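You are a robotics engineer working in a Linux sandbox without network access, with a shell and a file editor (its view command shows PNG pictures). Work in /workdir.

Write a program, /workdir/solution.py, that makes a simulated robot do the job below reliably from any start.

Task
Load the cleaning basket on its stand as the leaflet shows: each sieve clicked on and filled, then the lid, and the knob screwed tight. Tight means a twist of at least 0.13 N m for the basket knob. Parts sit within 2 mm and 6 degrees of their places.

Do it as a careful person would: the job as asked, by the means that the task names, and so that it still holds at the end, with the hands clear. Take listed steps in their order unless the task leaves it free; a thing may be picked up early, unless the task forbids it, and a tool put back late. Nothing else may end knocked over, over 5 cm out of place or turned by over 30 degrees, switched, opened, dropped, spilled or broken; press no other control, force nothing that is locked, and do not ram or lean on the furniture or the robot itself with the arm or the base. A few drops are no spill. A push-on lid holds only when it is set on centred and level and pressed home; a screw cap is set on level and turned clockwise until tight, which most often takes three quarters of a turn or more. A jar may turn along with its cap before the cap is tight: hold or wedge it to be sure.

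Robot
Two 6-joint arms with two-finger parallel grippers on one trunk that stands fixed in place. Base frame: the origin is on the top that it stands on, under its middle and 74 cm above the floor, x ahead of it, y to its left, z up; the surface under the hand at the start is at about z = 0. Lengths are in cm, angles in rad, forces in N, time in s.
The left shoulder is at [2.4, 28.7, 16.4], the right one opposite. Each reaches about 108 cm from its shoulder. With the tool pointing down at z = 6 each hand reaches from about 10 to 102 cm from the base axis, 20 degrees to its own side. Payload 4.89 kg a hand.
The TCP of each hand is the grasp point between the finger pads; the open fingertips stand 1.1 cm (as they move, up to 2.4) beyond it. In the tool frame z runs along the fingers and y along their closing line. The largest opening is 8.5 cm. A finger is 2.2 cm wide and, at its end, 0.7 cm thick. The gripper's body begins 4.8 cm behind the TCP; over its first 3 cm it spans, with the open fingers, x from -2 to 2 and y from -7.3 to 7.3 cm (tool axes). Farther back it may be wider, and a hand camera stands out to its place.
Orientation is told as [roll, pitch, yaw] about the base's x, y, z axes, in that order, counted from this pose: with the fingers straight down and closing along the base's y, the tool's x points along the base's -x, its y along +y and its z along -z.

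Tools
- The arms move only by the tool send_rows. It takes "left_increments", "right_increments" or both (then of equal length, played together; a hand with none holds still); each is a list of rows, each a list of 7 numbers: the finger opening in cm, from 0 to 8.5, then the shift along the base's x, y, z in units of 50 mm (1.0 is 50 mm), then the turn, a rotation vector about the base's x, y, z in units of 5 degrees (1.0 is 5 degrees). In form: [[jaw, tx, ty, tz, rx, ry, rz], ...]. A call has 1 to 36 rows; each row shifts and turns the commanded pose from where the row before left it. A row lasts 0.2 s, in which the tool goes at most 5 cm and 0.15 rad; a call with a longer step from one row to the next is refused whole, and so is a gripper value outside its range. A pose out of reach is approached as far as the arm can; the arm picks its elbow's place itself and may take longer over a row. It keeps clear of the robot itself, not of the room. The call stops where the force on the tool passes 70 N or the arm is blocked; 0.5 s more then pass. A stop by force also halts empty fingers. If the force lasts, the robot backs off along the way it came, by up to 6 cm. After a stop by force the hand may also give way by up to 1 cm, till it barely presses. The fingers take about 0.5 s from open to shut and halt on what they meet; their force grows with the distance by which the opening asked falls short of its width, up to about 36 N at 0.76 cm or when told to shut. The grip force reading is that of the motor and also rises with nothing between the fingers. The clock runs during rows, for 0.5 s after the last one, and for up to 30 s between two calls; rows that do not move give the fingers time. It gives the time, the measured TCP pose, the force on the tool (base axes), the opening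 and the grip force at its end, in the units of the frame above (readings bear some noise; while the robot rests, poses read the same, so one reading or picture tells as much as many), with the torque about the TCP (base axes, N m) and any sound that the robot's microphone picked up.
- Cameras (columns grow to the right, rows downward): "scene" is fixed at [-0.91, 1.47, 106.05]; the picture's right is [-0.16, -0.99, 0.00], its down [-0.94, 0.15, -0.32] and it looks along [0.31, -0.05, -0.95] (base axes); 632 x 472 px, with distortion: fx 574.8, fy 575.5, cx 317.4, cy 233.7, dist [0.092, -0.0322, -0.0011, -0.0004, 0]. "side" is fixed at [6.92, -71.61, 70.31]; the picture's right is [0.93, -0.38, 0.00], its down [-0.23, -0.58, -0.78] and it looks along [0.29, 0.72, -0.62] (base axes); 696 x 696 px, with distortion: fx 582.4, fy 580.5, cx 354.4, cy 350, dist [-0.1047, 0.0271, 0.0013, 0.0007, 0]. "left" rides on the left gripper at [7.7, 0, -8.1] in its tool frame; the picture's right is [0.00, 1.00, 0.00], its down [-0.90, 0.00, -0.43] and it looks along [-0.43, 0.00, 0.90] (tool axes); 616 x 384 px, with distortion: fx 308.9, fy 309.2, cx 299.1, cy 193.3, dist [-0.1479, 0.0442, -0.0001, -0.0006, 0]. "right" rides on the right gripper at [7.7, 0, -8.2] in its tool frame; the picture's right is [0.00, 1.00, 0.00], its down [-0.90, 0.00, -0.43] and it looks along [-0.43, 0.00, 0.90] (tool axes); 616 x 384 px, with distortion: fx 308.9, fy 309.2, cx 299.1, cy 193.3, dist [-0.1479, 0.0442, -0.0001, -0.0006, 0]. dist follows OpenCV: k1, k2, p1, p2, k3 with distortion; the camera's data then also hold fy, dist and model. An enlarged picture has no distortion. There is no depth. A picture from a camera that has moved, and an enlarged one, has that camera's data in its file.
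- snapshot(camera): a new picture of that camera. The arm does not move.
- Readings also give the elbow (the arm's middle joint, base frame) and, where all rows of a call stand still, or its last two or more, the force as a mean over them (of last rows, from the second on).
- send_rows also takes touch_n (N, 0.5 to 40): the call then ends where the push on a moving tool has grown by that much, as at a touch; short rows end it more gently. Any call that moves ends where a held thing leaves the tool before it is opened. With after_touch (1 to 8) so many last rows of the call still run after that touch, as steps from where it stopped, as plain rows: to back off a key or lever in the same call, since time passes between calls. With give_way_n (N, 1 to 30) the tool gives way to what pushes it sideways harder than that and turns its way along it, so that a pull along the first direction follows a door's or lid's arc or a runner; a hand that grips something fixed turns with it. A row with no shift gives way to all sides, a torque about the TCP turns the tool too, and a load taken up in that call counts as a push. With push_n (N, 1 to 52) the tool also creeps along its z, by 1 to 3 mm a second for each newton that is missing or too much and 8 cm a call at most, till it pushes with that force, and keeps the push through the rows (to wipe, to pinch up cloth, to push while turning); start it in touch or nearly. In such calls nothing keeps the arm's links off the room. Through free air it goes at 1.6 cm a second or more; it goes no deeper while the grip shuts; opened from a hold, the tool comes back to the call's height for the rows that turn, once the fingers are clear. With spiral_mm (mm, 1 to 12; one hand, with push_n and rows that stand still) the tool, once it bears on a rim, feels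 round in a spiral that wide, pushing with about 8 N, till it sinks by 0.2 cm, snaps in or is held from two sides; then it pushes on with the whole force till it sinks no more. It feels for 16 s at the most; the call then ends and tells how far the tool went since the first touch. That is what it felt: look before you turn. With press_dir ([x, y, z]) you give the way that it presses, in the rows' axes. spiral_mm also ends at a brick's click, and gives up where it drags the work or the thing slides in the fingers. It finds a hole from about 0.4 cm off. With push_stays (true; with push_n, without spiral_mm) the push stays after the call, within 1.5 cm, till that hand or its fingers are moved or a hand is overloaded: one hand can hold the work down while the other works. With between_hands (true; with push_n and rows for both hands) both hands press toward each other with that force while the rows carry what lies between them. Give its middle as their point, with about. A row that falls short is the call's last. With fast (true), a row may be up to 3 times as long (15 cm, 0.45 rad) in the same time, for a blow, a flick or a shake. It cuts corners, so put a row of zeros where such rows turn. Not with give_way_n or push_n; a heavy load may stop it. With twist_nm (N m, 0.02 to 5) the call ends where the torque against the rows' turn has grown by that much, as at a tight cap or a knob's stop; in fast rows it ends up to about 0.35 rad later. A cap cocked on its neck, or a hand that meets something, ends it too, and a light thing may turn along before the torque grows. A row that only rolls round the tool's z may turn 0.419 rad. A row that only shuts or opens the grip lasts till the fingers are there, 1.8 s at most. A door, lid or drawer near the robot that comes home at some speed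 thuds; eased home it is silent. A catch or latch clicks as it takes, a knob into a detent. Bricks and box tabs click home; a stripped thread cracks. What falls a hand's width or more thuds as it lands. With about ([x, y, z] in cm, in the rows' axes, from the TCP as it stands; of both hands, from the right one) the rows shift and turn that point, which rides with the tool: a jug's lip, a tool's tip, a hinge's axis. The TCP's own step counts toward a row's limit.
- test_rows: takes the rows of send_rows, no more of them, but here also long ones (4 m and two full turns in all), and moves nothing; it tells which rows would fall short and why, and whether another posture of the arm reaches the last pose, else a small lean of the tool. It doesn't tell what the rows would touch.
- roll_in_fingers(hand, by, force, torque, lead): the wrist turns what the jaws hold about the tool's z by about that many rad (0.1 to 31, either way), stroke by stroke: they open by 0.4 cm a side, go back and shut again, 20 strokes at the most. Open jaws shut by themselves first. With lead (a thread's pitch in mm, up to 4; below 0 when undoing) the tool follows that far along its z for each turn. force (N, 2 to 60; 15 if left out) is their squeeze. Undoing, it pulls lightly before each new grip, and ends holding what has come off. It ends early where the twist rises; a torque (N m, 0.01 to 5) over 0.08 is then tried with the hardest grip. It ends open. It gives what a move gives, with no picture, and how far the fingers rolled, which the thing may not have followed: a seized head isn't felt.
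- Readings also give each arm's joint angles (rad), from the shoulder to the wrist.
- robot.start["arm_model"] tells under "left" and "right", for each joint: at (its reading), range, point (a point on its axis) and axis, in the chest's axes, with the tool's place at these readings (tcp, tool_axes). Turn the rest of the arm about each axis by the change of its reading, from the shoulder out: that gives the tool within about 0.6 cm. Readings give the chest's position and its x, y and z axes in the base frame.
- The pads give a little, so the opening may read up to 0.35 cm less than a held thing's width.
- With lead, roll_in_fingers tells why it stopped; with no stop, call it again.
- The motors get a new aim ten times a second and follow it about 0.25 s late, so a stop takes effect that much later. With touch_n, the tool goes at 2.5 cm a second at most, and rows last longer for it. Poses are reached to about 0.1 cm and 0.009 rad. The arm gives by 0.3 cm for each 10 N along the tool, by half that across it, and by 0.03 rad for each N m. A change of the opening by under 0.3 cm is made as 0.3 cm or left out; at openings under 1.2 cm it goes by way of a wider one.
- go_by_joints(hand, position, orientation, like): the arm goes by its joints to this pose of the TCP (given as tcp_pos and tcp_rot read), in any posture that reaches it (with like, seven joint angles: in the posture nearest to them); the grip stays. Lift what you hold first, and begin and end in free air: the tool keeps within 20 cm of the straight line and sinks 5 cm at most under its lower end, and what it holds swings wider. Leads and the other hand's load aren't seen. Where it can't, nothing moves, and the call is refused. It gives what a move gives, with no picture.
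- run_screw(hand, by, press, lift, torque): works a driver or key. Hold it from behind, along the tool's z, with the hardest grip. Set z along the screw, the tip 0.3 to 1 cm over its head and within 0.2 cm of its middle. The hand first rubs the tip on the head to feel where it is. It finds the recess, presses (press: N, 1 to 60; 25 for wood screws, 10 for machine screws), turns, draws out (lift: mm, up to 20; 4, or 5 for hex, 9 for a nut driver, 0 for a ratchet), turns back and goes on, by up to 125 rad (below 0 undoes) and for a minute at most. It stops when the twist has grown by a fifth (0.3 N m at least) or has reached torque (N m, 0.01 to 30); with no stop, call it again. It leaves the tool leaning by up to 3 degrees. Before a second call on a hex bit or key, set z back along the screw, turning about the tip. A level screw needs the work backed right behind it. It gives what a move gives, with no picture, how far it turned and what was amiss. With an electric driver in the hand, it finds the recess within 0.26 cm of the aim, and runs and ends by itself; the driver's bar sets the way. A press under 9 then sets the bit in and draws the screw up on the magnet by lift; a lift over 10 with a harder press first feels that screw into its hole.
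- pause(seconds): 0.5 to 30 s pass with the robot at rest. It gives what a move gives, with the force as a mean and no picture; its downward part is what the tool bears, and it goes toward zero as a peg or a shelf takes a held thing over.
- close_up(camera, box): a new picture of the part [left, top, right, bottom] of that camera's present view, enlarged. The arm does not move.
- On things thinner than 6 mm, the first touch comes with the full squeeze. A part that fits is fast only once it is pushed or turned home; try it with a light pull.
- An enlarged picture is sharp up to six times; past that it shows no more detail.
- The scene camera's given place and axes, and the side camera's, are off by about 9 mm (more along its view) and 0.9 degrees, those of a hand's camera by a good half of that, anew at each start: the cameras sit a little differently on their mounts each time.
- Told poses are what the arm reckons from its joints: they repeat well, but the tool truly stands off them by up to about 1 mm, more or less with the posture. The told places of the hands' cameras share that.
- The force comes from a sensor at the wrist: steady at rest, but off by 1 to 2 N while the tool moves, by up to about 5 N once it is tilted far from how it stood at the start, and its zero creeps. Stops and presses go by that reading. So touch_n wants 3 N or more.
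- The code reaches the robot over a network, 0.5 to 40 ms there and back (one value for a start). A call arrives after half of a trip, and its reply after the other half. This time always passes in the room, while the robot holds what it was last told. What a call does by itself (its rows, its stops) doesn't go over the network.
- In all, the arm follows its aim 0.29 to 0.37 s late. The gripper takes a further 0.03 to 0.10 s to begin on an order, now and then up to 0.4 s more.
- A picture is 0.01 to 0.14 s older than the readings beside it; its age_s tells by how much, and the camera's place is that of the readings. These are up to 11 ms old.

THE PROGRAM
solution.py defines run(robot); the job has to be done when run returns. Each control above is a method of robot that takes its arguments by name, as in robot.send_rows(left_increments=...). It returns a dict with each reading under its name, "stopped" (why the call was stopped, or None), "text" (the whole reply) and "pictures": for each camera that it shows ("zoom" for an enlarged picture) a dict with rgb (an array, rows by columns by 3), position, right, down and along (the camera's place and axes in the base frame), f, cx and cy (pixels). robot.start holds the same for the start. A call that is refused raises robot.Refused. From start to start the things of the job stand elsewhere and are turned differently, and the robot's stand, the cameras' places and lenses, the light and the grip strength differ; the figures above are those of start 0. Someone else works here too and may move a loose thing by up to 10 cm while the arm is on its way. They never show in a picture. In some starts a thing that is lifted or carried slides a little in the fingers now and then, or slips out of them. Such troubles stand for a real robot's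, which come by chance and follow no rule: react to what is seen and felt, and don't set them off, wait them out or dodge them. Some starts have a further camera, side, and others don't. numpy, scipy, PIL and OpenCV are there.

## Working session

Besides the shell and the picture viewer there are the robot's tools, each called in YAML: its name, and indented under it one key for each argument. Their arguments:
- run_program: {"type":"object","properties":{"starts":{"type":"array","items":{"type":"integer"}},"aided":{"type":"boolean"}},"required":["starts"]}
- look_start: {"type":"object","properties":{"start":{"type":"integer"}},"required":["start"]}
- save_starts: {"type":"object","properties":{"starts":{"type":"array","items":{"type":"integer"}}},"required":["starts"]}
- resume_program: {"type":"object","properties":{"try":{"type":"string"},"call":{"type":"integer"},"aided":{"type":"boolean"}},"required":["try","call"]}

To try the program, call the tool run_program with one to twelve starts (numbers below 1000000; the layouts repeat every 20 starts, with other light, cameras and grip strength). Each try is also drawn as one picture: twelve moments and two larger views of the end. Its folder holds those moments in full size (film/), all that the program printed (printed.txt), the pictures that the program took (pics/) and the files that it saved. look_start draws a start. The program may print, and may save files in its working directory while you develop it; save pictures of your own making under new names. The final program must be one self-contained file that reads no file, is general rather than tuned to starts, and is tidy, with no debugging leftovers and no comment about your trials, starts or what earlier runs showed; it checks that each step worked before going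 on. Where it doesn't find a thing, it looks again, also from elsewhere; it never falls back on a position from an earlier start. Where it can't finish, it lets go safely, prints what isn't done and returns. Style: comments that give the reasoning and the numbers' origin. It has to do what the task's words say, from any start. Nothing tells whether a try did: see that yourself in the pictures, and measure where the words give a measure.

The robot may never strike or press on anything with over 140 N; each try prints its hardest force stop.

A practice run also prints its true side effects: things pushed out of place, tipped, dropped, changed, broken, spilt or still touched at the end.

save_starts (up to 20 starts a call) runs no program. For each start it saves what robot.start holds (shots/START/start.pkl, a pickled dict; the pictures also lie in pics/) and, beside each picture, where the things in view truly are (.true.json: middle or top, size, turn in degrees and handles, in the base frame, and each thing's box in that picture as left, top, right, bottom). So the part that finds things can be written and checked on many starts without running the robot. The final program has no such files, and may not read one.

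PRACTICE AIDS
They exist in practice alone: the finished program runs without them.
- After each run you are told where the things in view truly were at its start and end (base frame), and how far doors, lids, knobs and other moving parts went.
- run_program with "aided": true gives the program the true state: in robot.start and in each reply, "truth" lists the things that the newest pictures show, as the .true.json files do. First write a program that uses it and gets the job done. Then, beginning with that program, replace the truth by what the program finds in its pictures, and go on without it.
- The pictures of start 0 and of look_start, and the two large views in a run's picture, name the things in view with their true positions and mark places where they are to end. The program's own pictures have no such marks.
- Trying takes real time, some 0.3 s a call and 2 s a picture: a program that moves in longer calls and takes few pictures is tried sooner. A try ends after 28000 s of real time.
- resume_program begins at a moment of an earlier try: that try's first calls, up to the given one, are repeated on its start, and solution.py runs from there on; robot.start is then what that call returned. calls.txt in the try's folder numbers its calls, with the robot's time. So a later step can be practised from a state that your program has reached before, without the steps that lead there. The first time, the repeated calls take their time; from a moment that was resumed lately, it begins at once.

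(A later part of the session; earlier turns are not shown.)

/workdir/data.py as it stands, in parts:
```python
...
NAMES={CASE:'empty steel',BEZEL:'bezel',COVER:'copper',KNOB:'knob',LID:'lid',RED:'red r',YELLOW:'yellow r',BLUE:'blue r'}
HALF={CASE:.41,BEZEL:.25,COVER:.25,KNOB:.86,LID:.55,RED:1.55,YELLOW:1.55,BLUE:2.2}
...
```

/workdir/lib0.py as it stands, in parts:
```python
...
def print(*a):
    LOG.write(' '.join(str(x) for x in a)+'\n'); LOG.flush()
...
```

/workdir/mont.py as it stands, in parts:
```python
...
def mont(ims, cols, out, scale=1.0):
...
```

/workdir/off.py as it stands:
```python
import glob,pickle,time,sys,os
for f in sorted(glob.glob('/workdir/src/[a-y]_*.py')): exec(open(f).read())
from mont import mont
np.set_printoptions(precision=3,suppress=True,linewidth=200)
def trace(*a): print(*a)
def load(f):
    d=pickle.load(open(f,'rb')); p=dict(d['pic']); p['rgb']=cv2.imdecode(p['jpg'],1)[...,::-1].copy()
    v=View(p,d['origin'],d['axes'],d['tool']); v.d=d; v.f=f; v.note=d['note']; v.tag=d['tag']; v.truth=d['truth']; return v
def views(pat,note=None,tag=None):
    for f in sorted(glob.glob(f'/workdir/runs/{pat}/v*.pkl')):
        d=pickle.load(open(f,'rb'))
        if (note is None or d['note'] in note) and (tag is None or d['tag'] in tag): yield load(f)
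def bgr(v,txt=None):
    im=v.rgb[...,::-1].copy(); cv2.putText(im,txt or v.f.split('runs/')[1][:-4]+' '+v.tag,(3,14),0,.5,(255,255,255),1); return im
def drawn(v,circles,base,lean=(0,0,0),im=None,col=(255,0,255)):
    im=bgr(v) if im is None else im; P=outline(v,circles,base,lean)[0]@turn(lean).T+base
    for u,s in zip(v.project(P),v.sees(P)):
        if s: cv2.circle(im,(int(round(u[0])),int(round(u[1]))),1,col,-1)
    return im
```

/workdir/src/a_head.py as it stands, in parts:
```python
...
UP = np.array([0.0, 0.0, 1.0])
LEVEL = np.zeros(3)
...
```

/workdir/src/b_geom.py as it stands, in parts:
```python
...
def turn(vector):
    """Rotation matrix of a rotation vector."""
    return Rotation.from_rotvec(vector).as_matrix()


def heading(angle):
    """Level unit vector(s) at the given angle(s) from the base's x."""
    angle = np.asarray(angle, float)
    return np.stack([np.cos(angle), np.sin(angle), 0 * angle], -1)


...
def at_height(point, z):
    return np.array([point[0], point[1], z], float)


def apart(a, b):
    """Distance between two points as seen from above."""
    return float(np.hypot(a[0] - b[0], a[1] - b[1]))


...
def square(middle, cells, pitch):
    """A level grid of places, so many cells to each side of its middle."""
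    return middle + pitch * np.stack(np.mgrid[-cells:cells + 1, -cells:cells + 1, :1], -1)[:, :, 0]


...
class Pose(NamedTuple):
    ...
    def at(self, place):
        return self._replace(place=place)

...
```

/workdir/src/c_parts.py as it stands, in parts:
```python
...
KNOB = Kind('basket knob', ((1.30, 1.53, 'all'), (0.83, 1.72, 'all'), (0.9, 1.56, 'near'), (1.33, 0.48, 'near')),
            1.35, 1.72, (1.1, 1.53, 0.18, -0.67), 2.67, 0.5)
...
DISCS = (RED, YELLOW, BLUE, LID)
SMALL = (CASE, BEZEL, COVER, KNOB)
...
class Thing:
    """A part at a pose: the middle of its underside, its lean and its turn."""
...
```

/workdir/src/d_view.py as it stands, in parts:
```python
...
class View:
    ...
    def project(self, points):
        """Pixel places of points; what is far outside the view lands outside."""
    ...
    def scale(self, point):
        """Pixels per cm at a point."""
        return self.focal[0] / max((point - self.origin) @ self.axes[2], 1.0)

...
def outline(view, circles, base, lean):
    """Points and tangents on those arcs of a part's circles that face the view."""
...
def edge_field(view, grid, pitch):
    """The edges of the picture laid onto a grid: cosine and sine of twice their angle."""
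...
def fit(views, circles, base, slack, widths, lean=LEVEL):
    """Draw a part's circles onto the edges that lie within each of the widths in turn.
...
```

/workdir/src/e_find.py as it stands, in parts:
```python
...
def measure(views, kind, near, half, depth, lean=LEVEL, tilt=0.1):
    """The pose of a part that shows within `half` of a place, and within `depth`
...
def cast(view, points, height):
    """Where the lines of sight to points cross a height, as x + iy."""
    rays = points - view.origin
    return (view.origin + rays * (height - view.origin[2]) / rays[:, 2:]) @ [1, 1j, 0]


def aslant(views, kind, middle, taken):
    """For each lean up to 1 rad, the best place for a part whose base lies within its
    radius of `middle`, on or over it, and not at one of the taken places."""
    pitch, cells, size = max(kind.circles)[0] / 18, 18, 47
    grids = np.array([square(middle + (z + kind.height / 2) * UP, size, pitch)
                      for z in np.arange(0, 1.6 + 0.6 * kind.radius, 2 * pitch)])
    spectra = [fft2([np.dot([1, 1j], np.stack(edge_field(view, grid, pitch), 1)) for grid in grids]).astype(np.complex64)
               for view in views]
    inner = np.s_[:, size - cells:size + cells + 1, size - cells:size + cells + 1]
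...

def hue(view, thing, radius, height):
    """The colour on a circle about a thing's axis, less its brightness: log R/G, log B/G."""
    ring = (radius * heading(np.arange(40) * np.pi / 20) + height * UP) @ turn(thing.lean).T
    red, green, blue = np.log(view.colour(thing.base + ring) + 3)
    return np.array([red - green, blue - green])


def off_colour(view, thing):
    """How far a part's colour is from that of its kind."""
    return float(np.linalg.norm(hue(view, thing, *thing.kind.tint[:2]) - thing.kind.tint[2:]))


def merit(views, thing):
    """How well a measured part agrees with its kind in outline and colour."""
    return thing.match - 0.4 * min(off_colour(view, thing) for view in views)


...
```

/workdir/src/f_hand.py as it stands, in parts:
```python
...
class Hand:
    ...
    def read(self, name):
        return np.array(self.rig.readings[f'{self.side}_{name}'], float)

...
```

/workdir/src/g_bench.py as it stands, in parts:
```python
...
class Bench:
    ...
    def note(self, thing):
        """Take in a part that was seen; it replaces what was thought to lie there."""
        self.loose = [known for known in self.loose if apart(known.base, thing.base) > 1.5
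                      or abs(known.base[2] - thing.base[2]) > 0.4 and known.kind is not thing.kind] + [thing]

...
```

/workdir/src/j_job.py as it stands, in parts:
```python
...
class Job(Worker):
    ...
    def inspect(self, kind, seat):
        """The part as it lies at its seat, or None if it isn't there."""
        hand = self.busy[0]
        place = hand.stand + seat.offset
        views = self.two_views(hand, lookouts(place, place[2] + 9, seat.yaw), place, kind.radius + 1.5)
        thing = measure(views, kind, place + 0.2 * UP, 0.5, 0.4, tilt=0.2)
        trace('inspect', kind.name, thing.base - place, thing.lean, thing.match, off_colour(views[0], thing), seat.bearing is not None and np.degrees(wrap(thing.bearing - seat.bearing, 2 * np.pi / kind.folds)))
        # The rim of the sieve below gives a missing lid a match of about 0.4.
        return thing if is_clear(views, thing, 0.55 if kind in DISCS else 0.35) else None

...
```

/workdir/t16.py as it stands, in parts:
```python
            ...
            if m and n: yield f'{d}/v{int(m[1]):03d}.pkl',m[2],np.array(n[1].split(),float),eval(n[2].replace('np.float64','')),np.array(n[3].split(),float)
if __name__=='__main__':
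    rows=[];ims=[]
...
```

```bash
cd /workdir; grep -h SETBACK runs/022_*/log.txt | cut -c1-140; cat > sd.py <<'E'
from data import *
KIND={k.name:k for k in SMALL+DISCS}
def pairs(pat='022_*'):
    out=[]
    for run in sorted(glob.glob('/workdir/runs/'+pat)):
        V=[v for v in views(os.path.basename(run),tag=('two_views',)) if v.note]
        prev=None
        for a,b in zip(V[::2],V[1::2]):
            kind=KIND[a.note[0]]; goal=np.array(a.note[3]); place=np.array(a.note[1])
            allT={str(t['centre']):t for t in a.truth+b.truth if 'centre' in t}.values()
            T=[t for t in allT if NAMES[kind] in t['name'] and not (t.get('tilt',0)<2 and abs(t['centre'][2]-HALF[kind]-1.6)<.08 and a.note[2]=='board')]
            seen=[o['true']['centre'] for o in out if o['run']==run]
            T=[t for t in T if all(np.linalg.norm(np.array(t['centre'])-s)>.25 for s in seen)]
            if not T: continue
            t=min(T,key=lambda t:apart(t['centre'],goal))
            others=[Thing(k,np.array(x['centre'])-HALF[k]*UP) for x in allT for k in SMALL if x is not t and NAMES[k] in x['name']]
            out.append(dict(run=run,views=[a,b],kind=kind,place=place,where=a.note[2],true=t,others=others,goal=goal))
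    return out
if __name__=='__main__':
    P=pairs(); ims=[]
    for i,p in enumerate(P):
        t=p['true']; print(i,p['kind'].name[:6],p['where'][:5],t.get('tilt',0),round(apart(t['centre'],p['goal']),1),end=' | ')
        v=p['views'][0]; u=v.project(np.array(t['centre'],float)); r=int(3*v.scale(np.array(t['centre'],float)))
        im=cv2.getRectSubPix(v.rgb[...,::-1].copy(),(2*r,2*r),(float(u[0]),float(u[1]))); im=cv2.resize(im,(170,170),interpolation=cv2.INTER_AREA)
        cv2.putText(im,f"{i} t{t.get('tilt',0)}",(3,14),0,.5,(255,0,255),2); ims.append(im)
    mont(ims,9,'v/a.png')
E
python sd.py
```

```text
  71.6 SETBACK the right hand did not arrive (stopped in row 12 (right hand): the held thing left the tool; the commanded pose is now the me
 117.0 SETBACK the right hand did not arrive (out of reach)
 139.5 SETBACK the right hand did not arrive (out of reach)
 129.7 SETBACK the right hand did not arrive (out of reach)
 141.1 SETBACK the fingers met something above the gold bezel
 122.3 SETBACK the right hand did not arrive (out of reach)
 142.0 SETBACK the right hand did not arrive (out of reach)
 131.4 SETBACK the right hand did not arrive (out of reach)
 148.7 SETBACK the fingers closed to 0.6 cm on the gold bezel
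 179.0 SETBACK the steel case is not where it was
 194.9 SETBACK the fingers closed to 1.2 cm on the steel case
 123.4 SETBACK the right hand did not arrive (out of reach)
 148.2 SETBACK the right hand did not arrive (out of reach)
0 copper blue  13 2.1 | 1 copper board 180 2.8 | 2 gold b board 0 0.8 | 3 steel  red s 25 1.3 | 4 steel  red s 57 2.0 | 5 steel  board 7 0.7 | 6 basket gauze 0 0.0 | 7 copper blue  12 2.0 | 8 copper blue  10 1.1 | 9 copper board 28 0.7 | 10 gold b board 35 0.7 | 11 steel  red s 40 1.6 | 12 steel  red s 16 0.6 | 13 steel  board 16 0.4 | 14 basket gauze 33 0.3 | 15 copper blue  0 1.3 | 16 copper blue  10 1.0 | 17 copper board 0 1.6 | 18 gold b board 17 0.9 | 19 steel  red s 159 2.0 | 20 steel  red s 17 0.1 | 21 steel  board 12 0.8 | 22 basket gauze 0 0.7 | 23 copper blue  11 2.5 | 24 copper blue  0 0.3 | 25 copper board 30 0.5 | 26 gold b board 14 0.1 | 27 steel  board 27 0.2 | 28 basket gauze 0 0.1 | 29 copper blue  14 0.6 | 30 copper blue  165 2.1 | 31 copper board 0 0.2 | 32 gold b board 0 2.2 | 33 steel  red s 29 0.6 | 34 steel  red s 3 1.0 | 35 steel  board 22 0.3 | 36 basket gauze 0 0.1 | 37 copper blue  13 0.8 | 38 copper blue  0 1.9 | 39 copper board 180 1.1 | 40 gold b yello 18 0.2 | 41 gold b yello 18 0.3 | 42 gold b board 14 0.1 | 43 steel  red s 180 1.5 | 44 steel  red s 22 1.0 | 45 steel  board 8 0.6 | 46 basket gauze 0 0.1 | 
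```

View /workdir/v/a.png

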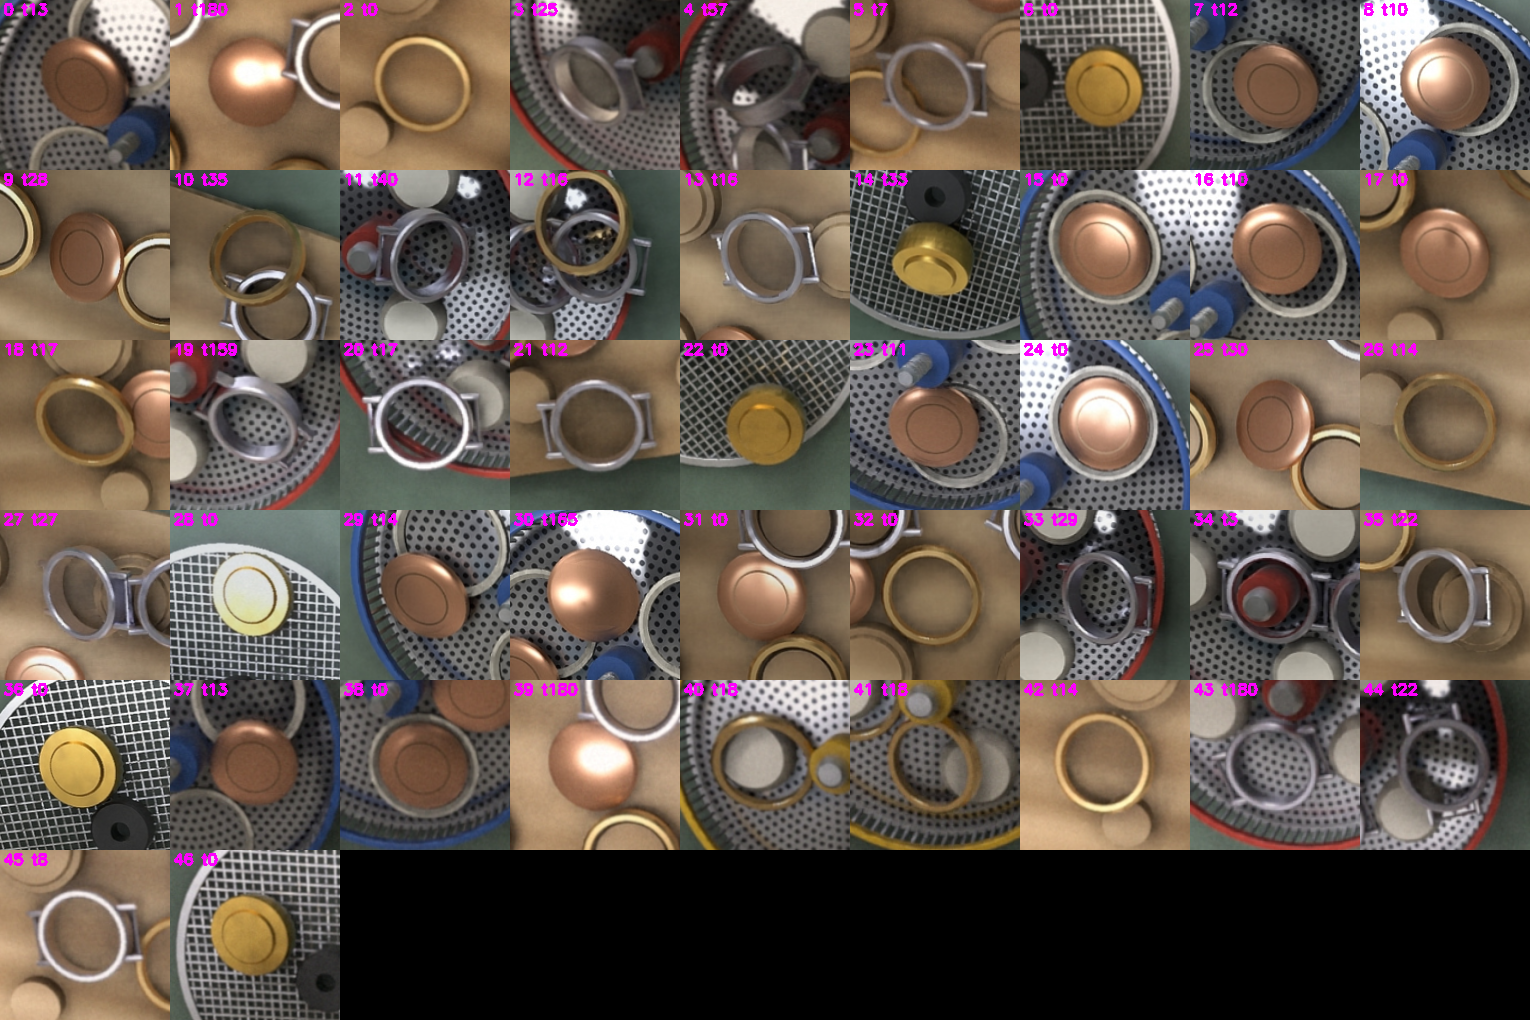

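```bash
cd /workdir && python - <<'E'
s=open('src/e_find.py').read()
a,b=s.index('def aslant('),s.index('def hue(')
s=s[:a]+'''def is_free(bases, others):
    """Whether parts with their bases at these places would stay out of other parts."""
    free = np.ones(bases.shape[:-1], bool)
    for other in others:
        off = bases - other.base
        free &= (np.hypot(off[..., 0], off[..., 1]) > 0.7 * other.kind.radius) | (
            off[..., 2] > 0.8 * other.kind.circles[0][1])
    return free


def aslant(views, kind, middle, others):
    """For each lean up to 0.8 rad, the best place for a part whose base lies within its
    radius of `middle`, or over it: score, base and lean."""
    pitch, cells, size = max(kind.circles)[0] / 22, 22, 52
    grids = np.array([square(middle + (z + kind.height / 2) * UP, size, pitch)
                      for z in np.arange(0, 1.6 + 0.6 * kind.radius, 1.5 * pitch)])
    fields = [np.array([edge_field(view, grid, pitch) for grid in grids]) for view in views]
    spectra = [fft2(field[:, 0] + 1j * field[:, 1]) for field in fields]
    inner = np.s_[:, size - cells:size + cells + 1, size - cells:size + cells + 1]
    bases = grids[inner] - kind.height / 2 * UP
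    free, centre = is_free(bases, others), grids[len(grids) // 2, size, size]
    for ring in range(6):
        for angle in np.linspace(0, 2 * np.pi, max(6 * ring, 1), endpoint=False):
            lean, total = 0.15 * ring * heading(angle), 0
            for view, spectrum in zip(views, spectra):
                # The part's outline as this view casts it onto a level grid.
                points, tangents = outline(view, kind.circles, centre, lean)
                points, ahead = (cast(view, centre + (part - kind.height / 2 * UP) @ turn(lean).T, centre[2])
                                 for part in (points, points + 0.01 * tangents))
                cell = np.round((points - centre @ [1, 1j, 0]) / pitch)
                kernel = np.zeros(spectrum.shape[1:], np.complex64)
                np.add.at(kernel, (cell.real.astype(int), cell.imag.astype(int)),
                          -np.exp(2j * np.angle(ahead - points)) / len(points))
                total = total + spectrum * fft2(kernel).conj()
            score = ifft2(total).real[inner] * free
            base = bases.reshape(-1, 3)[score.argmax()] + kind.height / 2 * (UP - turn(lean) @ UP)
            yield score.max(), base, lean


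def distinct(things, count):
    """The first so many things that differ from each other in place or lean."""
    kept = []
    for thing in things:
        if len(kept) < count and all(np.linalg.norm(thing.base - other.base) / thing.kind.radius
                                     + np.linalg.norm(thing.lean - other.lean) > 0.25 for other in kept):
            kept.append(thing)
    return kept


def stray(views, kind, middle, others):
    """The best match for a part that lies anyhow within about 5 cm of a place."""
    def drawn(thing, shift=LEVEL, tip=LEVEL):
        base, lean, match = fit(views, kind.circles, thing.base + shift, (1, 1, 1, 0.3, 0.3),
                                kind.radius ** 0.5 * np.array([0.06, 0.04, 0.03]), thing.lean + tip)
        return Thing(kind, base, lean, 0.0, match * is_free(base, others))

    def best_first(things):
        return sorted(things, key=lambda thing: -merit(views, thing))

    tiles = square(middle, int(kind in SMALL), 2 * max(kind.circles)[0]).reshape(-1, 3)
    found = sorted((found for tile in tiles for found in aslant(views, kind, tile, others)), key=lambda item: -item[0])
    things = best_first(drawn(thing) for thing in distinct([Thing(kind, *pose) for _, *pose in found], 30))
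    # A ring's many edges let a fit settle on the wrong ones, so it is shaken a few times.
    for _ in range(2):
        things = best_first(things[:3] + [drawn(thing, rise * UP, 0.12 * heading(angle)) for thing in distinct(things, 2)
                                          for angle in np.arange(4) * np.pi / 2 for rise in (-0.15, 0.15)])
    return measure(views, kind, things[0].base, 0.2, 0.1, things[0].lean)


'''+s[b:]
open('src/e_find.py','w').write(s)
E
cat > se.py <<'E'
import os; os.environ['OMP_NUM_THREADS']='1'; os.environ['OPENBLAS_NUM_THREADS']='1'
from sd import *
from multiprocessing import Pool
cv2.setNumThreads(1)
P=pairs()
def one(i):
    p=P[i]; k=p['kind']; t=p['true']; V=p['views']; c=np.array(t['centre'],float); t0=time.time()
    place=p['place'] if p['where']!='board' else at_height(p['goal'],0)
    if k is KNOB: place=at_height(p['goal'],0)
    r=stray(V,k,place,p['others']); dt=time.time()-t0
    e=r.base+turn(r.lean)@UP*HALF[k]-c
    f=stray(V,k,place,p['others']+[Thing(k,c-HALF[k]*UP+[0,0,.5])]) if FALSE else r
    col=lambda x:min(off_colour(v,x) for v in V)
    return i,r,f"{i:2} {k.name[:6]} {p['where'][:5]} t{t.get('tilt',0):3} -> {np.degrees(r.tilt):3.0f} xy {np.hypot(*e[:2]):.2f} z {e[2]:+.2f} m {r.match:.2f} c {col(r):.2f}"+(f" | false m {f.match:.2f} c {col(f):.2f} t {f.tilt:.1f} d {apart(f.base,c):.1f}" if FALSE else '')+f" {dt:.0f}s"
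FALSE='f' in sys.argv
if __name__=='__main__':
    ids=[int(a) for a in sys.argv[1:] if a.isdigit()] or range(len(P))
    with Pool(2) as pool: R=pool.map(one,ids,1)
    for r in R: print(r[2])
    pickle.dump({r[0]:(r[1].base,r[1].lean) for r in R},open('se.pkl','wb'))
E
timeout 570 python se.py f
```

```text
 0 copper blue  t 13 ->  15 xy 0.05 z -0.12 m 0.56 c 0.09 | false m 0.38 c 0.02 t 0.3 d 0.2 8s
 1 copper board t180 ->  27 xy 0.36 z -0.68 m 0.57 c 0.06 | false m 0.50 c 0.07 t 0.1 d 4.5 8s
 2 gold b board t  0 ->   2 xy 0.03 z -0.11 m 0.73 c 0.04 | false m 0.50 c 0.09 t 0.1 d 3.8 7s
 3 steel  red s t 25 ->  24 xy 0.07 z -0.00 m 0.52 c 0.11 | false m 0.27 c 0.10 t 0.3 d 4.2 8s
 4 steel  red s t 57 ->  23 xy 2.45 z +1.40 m 0.30 c 0.10 | false m 0.30 c 0.10 t 0.4 d 2.6 7s
 5 steel  board t  7 ->   7 xy 0.02 z +0.09 m 0.68 c 0.08 | false m 0.61 c 0.40 t 0.1 d 3.7 9s
 6 basket gauze t  0 ->   0 xy 0.03 z -0.05 m 0.79 c 0.10 | false m 0.32 c 0.09 t 0.7 d 1.3 7s
 7 copper blue  t 12 ->  12 xy 0.06 z +0.06 m 0.61 c 0.00 | false m 0.37 c 0.00 t 0.3 d 0.3 8s
 8 copper blue  t 10 ->  10 xy 0.06 z +0.09 m 0.71 c 0.02 | false m 0.52 c 0.02 t 0.2 d 5.1 6s
 9 copper board t 28 ->  28 xy 0.10 z -0.04 m 0.75 c 0.01 | false m 0.46 c 0.08 t 0.2 d 2.9 8s
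10 gold b board t 35 ->  35 xy 0.09 z -0.09 m 0.68 c 0.02 | false m 0.43 c 0.26 t 0.8 d 5.6 7s
11 steel  red s t 40 ->  40 xy 0.07 z +0.00 m 0.56 c 0.02 | false m 0.25 c 0.02 t 0.6 d 0.7 7s
12 steel  red s t 16 ->  14 xy 0.06 z -0.01 m 0.52 c 0.03 | false m 0.26 c 0.01 t 0.3 d 7.3 8s
13 steel  board t 16 ->  16 xy 0.06 z +0.08 m 0.66 c 0.02 | false m 0.50 c 0.28 t 0.0 d 3.5 8s
14 basket gauze t 33 ->  33 xy 0.04 z +0.12 m 0.63 c 0.03 | false m 0.26 c 0.01 t 0.6 d 0.9 7s
15 copper blue  t  0 ->  34 xy 0.74 z -0.48 m 0.54 c 0.01 | false m 0.49 c 0.04 t 0.3 d 0.3 7s
16 copper blue  t 10 ->  11 xy 0.18 z +0.03 m 0.68 c 0.03 | false m 0.50 c 0.02 t 0.5 d 4.8 7s
17 copper board t  0 ->   2 xy 0.05 z +0.08 m 0.63 c 0.02 | false m 0.42 c 0.10 t 0.4 d 3.3 8s
18 gold b board t 17 ->  18 xy 0.08 z +0.04 m 0.76 c 0.05 | false m 0.44 c 0.11 t 0.4 d 3.2 8s
19 steel  red s t159 ->  21 xy 0.13 z +0.00 m 0.57 c 0.06 | false m 0.27 c 0.05 t 0.5 d 0.8 11s
20 steel  red s t 17 ->  16 xy 0.10 z +0.05 m 0.59 c 0.03 | false m 0.36 c 0.06 t 0.4 d 5.2 11s
21 steel  board t 12 ->  11 xy 0.12 z +0.15 m 0.61 c 0.05 | false m 0.38 c 0.12 t 0.7 d 0.2 11s
22 basket gauze t  0 ->   0 xy 0.14 z +0.04 m 0.72 c 0.06 | false m 0.28 c 0.04 t 0.4 d 1.3 8s
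23 copper blue  t 11 ->  12 xy 0.02 z +0.11 m 0.61 c 0.04 | false m 0.38 c 0.05 t 0.6 d 0.3 9s
24 copper blue  t  0 ->  10 xy 0.04 z +0.17 m 0.56 c 0.07 | false m 0.49 c 0.07 t 0.5 d 0.1 10s
25 copper board t 30 ->  29 xy 0.06 z -0.07 m 0.77 c 0.05 | false m 0.46 c 0.04 t 0.2 d 3.9 8s
26 gold b board t 14 ->  15 xy 0.03 z -0.06 m 0.71 c 0.02 | false m 0.53 c 0.22 t 0.2 d 7.2 8s
27 steel  board t 27 ->  26 xy 0.04 z +0.02 m 0.65 c 0.03 | false m 0.51 c 0.30 t 0.3 d 4.2 11s
28 basket gauze t  0 ->   0 xy 0.01 z -0.05 m 0.79 c 0.62 | false m 0.23 c 0.45 t 0.3 d 0.5 8s
29 copper blue  t 14 ->  14 xy 0.10 z -0.02 m 0.64 c 0.01 | false m 0.36 c 0.01 t 0.3 d 0.4 8s
30 copper blue  t165 ->  13 xy 4.28 z +0.27 m 0.46 c 0.03 | false m 0.46 c 0.03 t 0.2 d 4.3 10s
31 copper board t  0 ->  21 xy 0.13 z -0.29 m 0.52 c 0.01 | false m 0.47 c 0.10 t 0.2 d 3.0 8s
32 gold b board t  0 ->   1 xy 0.10 z +0.07 m 0.77 c 0.01 | false m 0.48 c 0.11 t 0.7 d 0.1 8s
33 steel  red s t 29 ->  33 xy 0.18 z -0.15 m 0.51 c 0.02 | false m 0.32 c 0.01 t 0.3 d 0.4 7s
34 steel  red s t  3 ->   4 xy 0.06 z +0.07 m 0.65 c 0.04 | false m 0.40 c 0.04 t 0.2 d 0.1 8s
35 steel  board t 22 ->  22 xy 0.11 z +0.01 m 0.68 c 0.02 | false m 0.56 c 0.11 t 0.3 d 3.7 9s
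36 basket gauze t  0 ->   0 xy 0.07 z +0.06 m 0.80 c 0.02 | false m 0.28 c 0.01 t 0.2 d 0.7 9s
37 copper blue  t 13 ->  17 xy 0.05 z -0.07 m 0.51 c 0.00 | false m 0.34 c 0.01 t 0.3 d 0.5 7s
38 copper blue  t  0 ->  11 xy 0.15 z -0.20 m 0.57 c 0.04 | false m 0.47 c 0.05 t 0.6 d 0.1 7s
39 copper board t180 ->  40 xy 0.23 z -0.97 m 0.55 c 0.03 | false m 0.43 c 0.07 t 0.2 d 3.2 7s
40 gold b yello t 18 ->  19 xy 0.03 z -0.04 m 0.61 c 0.06 | false m 0.39 c 0.08 t 0.6 d 0.5 7s
41 gold b yello t 18 ->  19 xy 0.05 z +0.04 m 0.63 c 0.06 | false m 0.56 c 0.05 t 0.4 d 3.7 7s
42 gold b board t 14 ->  11 xy 0.08 z -0.02 m 0.68 c 0.07 | false m 0.50 c 0.14 t 0.3 d 3.7 7s
43 steel  red s t180 ->   1 xy 0.04 z +0.03 m 0.65 c 0.04 | false m 0.35 c 0.05 t 0.3 d 0.1 8s
44 steel  red s t 22 ->  23 xy 0.03 z +0.06 m 0.51 c 0.06 | false m 0.42 c 0.04 t 0.1 d 5.2 10s
45 steel  board t  8 ->   7 xy 0.03 z +0.04 m 0.72 c 0.06 | false m 0.63 c 0.33 t 0.1 d 5.3 9s
46 basket gauze t  0 ->   1 xy 0.03 z -0.02 m 0.73 c 0.07 | false m 0.29 c 0.16 t 0.3 d 0.7 10s
```

```bash
cd /workdir && cat build.sh && wc -l src/* && cat src/a_head.py src/b_geom.py src/c_parts.py
```

```text
#!/bin/bash
# dev build: sources + logging hooks (+ further files)
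cd /workdir; cat src/[a-y]_*.py dev.py "$@" > solution.py; python -m pyflakes solution.py 2>/dev/null | head; python -c "import ast;ast.parse(open('solution.py').read())"; wc -l solution.py
   25 src/a_head.py
   80 src/b_geom.py
   88 src/c_parts.py
  191 src/d_view.py
  146 src/e_find.py
  206 src/f_hand.py
  138 src/g_bench.py
   74 src/h_grip.py
  339 src/i_work.py
  181 src/j_job.py
 1468 total
"""Load the cleaning basket on its stand and screw its knob tight.

The leaflet's order: red sieve, three steel cases, yellow sieve, three gold
bezels, blue sieve, three copper covers, gauze lid, knob.

Every part is round, so each is described by the circles of its edges.  The
hand cameras are first calibrated on the fixed stand.  Then each part is found,
gripped, measured in the fingers, set on its seat and checked there; a step that
did not work is begun again from a fresh look.

Lengths are in cm, angles in rad, forces in N, all in the robot's base frame.
"""
from dataclasses import dataclass, field, replace
from typing import NamedTuple

import cv2
import numpy as np
from scipy.fft import fft2, ifft2
from scipy.ndimage import distance_transform_edt, gaussian_filter1d, maximum_filter
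from scipy.optimize import least_squares
from scipy.spatial.transform import Rotation

UP = np.array([0.0, 0.0, 1.0])
LEVEL = np.zeros(3)
THIRD = 2 * np.pi / 3


# ------------------------------------------------------------------ geometry

def turn(vector):
    """Rotation matrix of a rotation vector."""
    return Rotation.from_rotvec(vector).as_matrix()


def heading(angle):
    """Level unit vector(s) at the given angle(s) from the base's x."""
    angle = np.asarray(angle, float)
    return np.stack([np.cos(angle), np.sin(angle), 0 * angle], -1)


def wrap(angle, period=2 * np.pi):
    """The angle's equivalent that lies nearest to zero."""
    return (angle + period / 2) % period - period / 2


def at_height(point, z):
    return np.array([point[0], point[1], z], float)


def apart(a, b):
    """Distance between two points as seen from above."""
    return float(np.hypot(a[0] - b[0], a[1] - b[1]))


def lean_of(axis):
    """The level rotation vector that tips the vertical onto the given axis."""
    side = np.cross(UP, axis)
    size = np.linalg.norm(side)
    return side * np.arctan2(size, axis[2]) / max(size, 1e-9)


def square(middle, cells, pitch):
    """A level grid of places, so many cells to each side of its middle."""
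    return middle + pitch * np.stack(np.mgrid[-cells:cells + 1, -cells:cells + 1, :1], -1)[:, :, 0]


def tool_axes(yaw, lean=LEVEL):
    """The tool's axes (columns): pointing down, turned by yaw, then leaned."""
    return turn(lean) @ turn(yaw * UP) @ np.diag([-1.0, 1.0, -1.0])


def tip_reach(opening):
    """How far the fingertips stand beyond the TCP; they swing on an arc."""
    return float(np.interp(opening, [0, 2, 3, 4, 5, 6, 8.5],
                           [2.40, 2.43, 2.37, 2.26, 2.12, 1.90, 1.10]))


class Pose(NamedTuple):
    """Where the TCP is, and how the tool is turned and leaned there."""
    place: np.ndarray
    yaw: float = 0.0
    lean: np.ndarray = LEVEL

    @property
    def axes(self):
        return tool_axes(self.yaw, self.lean)

    @property
    def leaning(self):
        return np.linalg.norm(self.lean) > 0.1

    def at(self, place):
        return self._replace(place=place)

    def back(self, distance):
        """This pose drawn back along the fingers."""
        return self.at(self.place - distance * self.axes[:, 2])

    def above(self, height):
        """This pose raised to at least a height."""
        return self.at(at_height(self.place, max(self.place[2], height)))

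    def clear(self, height):
        """This pose drawn back along the fingers to at least a height."""
        return self.back(max(height - self.place[2], 0) / -self.axes[2, 2])


# --------------------------------------------------------------------- parts

def ring_marks(*circles):
    """Points and tangents of circles (radius, height) about a seat on the x axis."""
    angles = np.arange(48) * np.pi / 24
    points = [radius * heading(angles) + [SEAT_RADIUS, 0, height] for radius, height in circles]
    return np.concatenate(points), np.tile(heading(angles + np.pi / 2), (len(circles), 1))


def line_marks(height, *lines):
    """Points and tangents of level lines (x0, y0, x1, y1)."""
    ends = np.insert(np.reshape(lines, (-1, 2, 2)), 2, height, axis=2)
    points = np.linspace(ends[:, 0], ends[:, 1], 12, axis=1)
    ways = ends[:, 1] - ends[:, 0]
    return points.reshape(-1, 3), np.repeat(ways / np.linalg.norm(ways, axis=1)[:, None], 12, 0)


@dataclass(frozen=True, eq=False)
class Kind:
    """The shape of a part.  Heights count from its underside."""
    name: str
    circles: tuple      # edges: radius, height, and 'all' or the half that shows
    radius: float
    height: float
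    tint: tuple = ()    # a ring (radius, height) and its colour: log R/G, log B/G
    width: float = 0.0  # of the place where it is gripped
    tips: float = 0.0   # height of the fingertips in that grip
    marks: tuple = ()   # edges that show how it is turned ...
    folds: int = 1      # ... and how often they repeat round the axis
    pegs: tuple = ()    # radius and height of a sieve's three seats


SEAT_RADIUS = 3.1  # the sieves' seats and the stand's screws lie this far out
SIEVE_EDGES = ((5.35, 2.09, 'all'), (5.62, 2.08, 'all'), (0.84, 2.33, 'all'))

STAND = Kind('stand', ((4.2, 0.06, 'near'), (4.17, 0.87, 'far'), (4.06, 1.02, 'near'),
                       (1.37, 2.2, 'all'), (0.36, 3.0, 'all')),
             4.2, 3.0, marks=ring_marks((0.35, 1.02)), folds=3)
# A sieve is held by its hub, with the tips above its pegs.
RED = Kind('red sieve', SIEVE_EDGES + ((0.36, 3.13, 'all'),), 5.65, 3.1, (5.49, 2.09, 0.85, -0.1),
           1.68, 1.58, ring_marks((1.0, 1.4)), 3, (1.2, 1.4))
YELLOW = replace(RED, name='yellow sieve', tint=(5.49, 2.09, 0.2, -1.05),
                 marks=ring_marks((1.12, 1.2)), pegs=(1.32, 1.2))
BLUE = replace(RED, name='blue sieve', circles=SIEVE_EDGES + ((0.21, 4.42, 'all'),), height=4.4,
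               tint=(5.49, 2.09, -0.33, 0.45), marks=ring_marks((1.93, 0.7), (1.62, 0.55)), pegs=(1.93, 0.7))
LID = Kind('gauze lid', ((5.35, 0.27, 'all'), (5.62, 0.3, 'all'), (1.1, 1.09, 'far'), (0.34, 1.09, 'all')),
           5.65, 1.1, (5.49, 0.3, 0.0, 0.0), 2.2, 0.43)
# A case is held by the ends of its lugs, which squares it up with the pads.
CASE = Kind('steel case', ((1.375, 0.82, 'all'), (1.54, 0.82, 'all'), (1.315, 0.75, 'far'),
                           (1.605, 0.74, 'near'), (1.605, 0.05, 'near'), (1.315, 0.03, 'far')),
            2.15, 0.85, (1.45, 0.82, 0.0, 0.05), 3.92, 0.0,
            line_marks(0.48, (1.69, -0.65, 1.69, 0.65), (1.83, -0.65, 1.83, 0.65),
                       (1.4, 1.02, 1.9, 1.0), (1.4, -1.02, 1.9, -1.0)), 2)
# A bezel and a cover have only 0.3 cm of upright side, so the tips reach past it.
BEZEL = Kind('gold bezel', ((1.44, 0.5, 'all'), (1.632, 0.5, 'all'), (1.74, 0.37, 'all'), (1.74, 0.0, 'near')),
             1.75, 0.5, (1.54, 0.5, 0.18, -0.41), 3.45, -0.18)
COVER = Kind('copper cover', ((1.54, 0.32, 'all'), (1.533, 0.05, 'near'), (0.896, 0.49, 'all'), (0.965, 0.5, 'all')),
             1.55, 0.5, (1.2, 0.45, 0.31, -0.27), 3.05, -0.18)
KNOB = Kind('basket knob', ((1.30, 1.53, 'all'), (0.83, 1.72, 'all'), (0.9, 1.56, 'near'), (1.33, 0.48, 'near')),
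            1.35, 1.72, (1.1, 1.53, 0.18, -0.67), 2.67, 0.5)
# The small parts wait on the posts of a wooden board, each round a spigot.
POST_HEIGHT = 1.6
POSTS = [Kind('post', ((size, 0.23, 'all'), (size + 0.07, 0, 'near'), (size + 0.32, 0, 'all'),
                       (size + 0.35, -0.75, 'near')), size + 0.35, 0.23) for size in (1.14, 1.26)]
DISCS = (RED, YELLOW, BLUE, LID)
SMALL = (CASE, BEZEL, COVER, KNOB)
THREEFOLD = (CASE, BEZEL, COVER)  # there are three of each of these, and one of the others


@dataclass(eq=False)
class Thing:
    """A part at a pose: the middle of its underside, its lean and its turn."""
    kind: Kind
    base: np.ndarray
    lean: np.ndarray = field(default_factory=LEVEL.copy)
    bearing: float = 0.0
    match: float = 0.0  # share of its edges that the picture showed

    @property
    def tilt(self):
        return float(np.linalg.norm(self.lean))

    @property
    def tipped(self):
        """Its lean, where that is more than a measure's own error."""
        return self.lean if self.tilt > 0.06 else LEVEL
```

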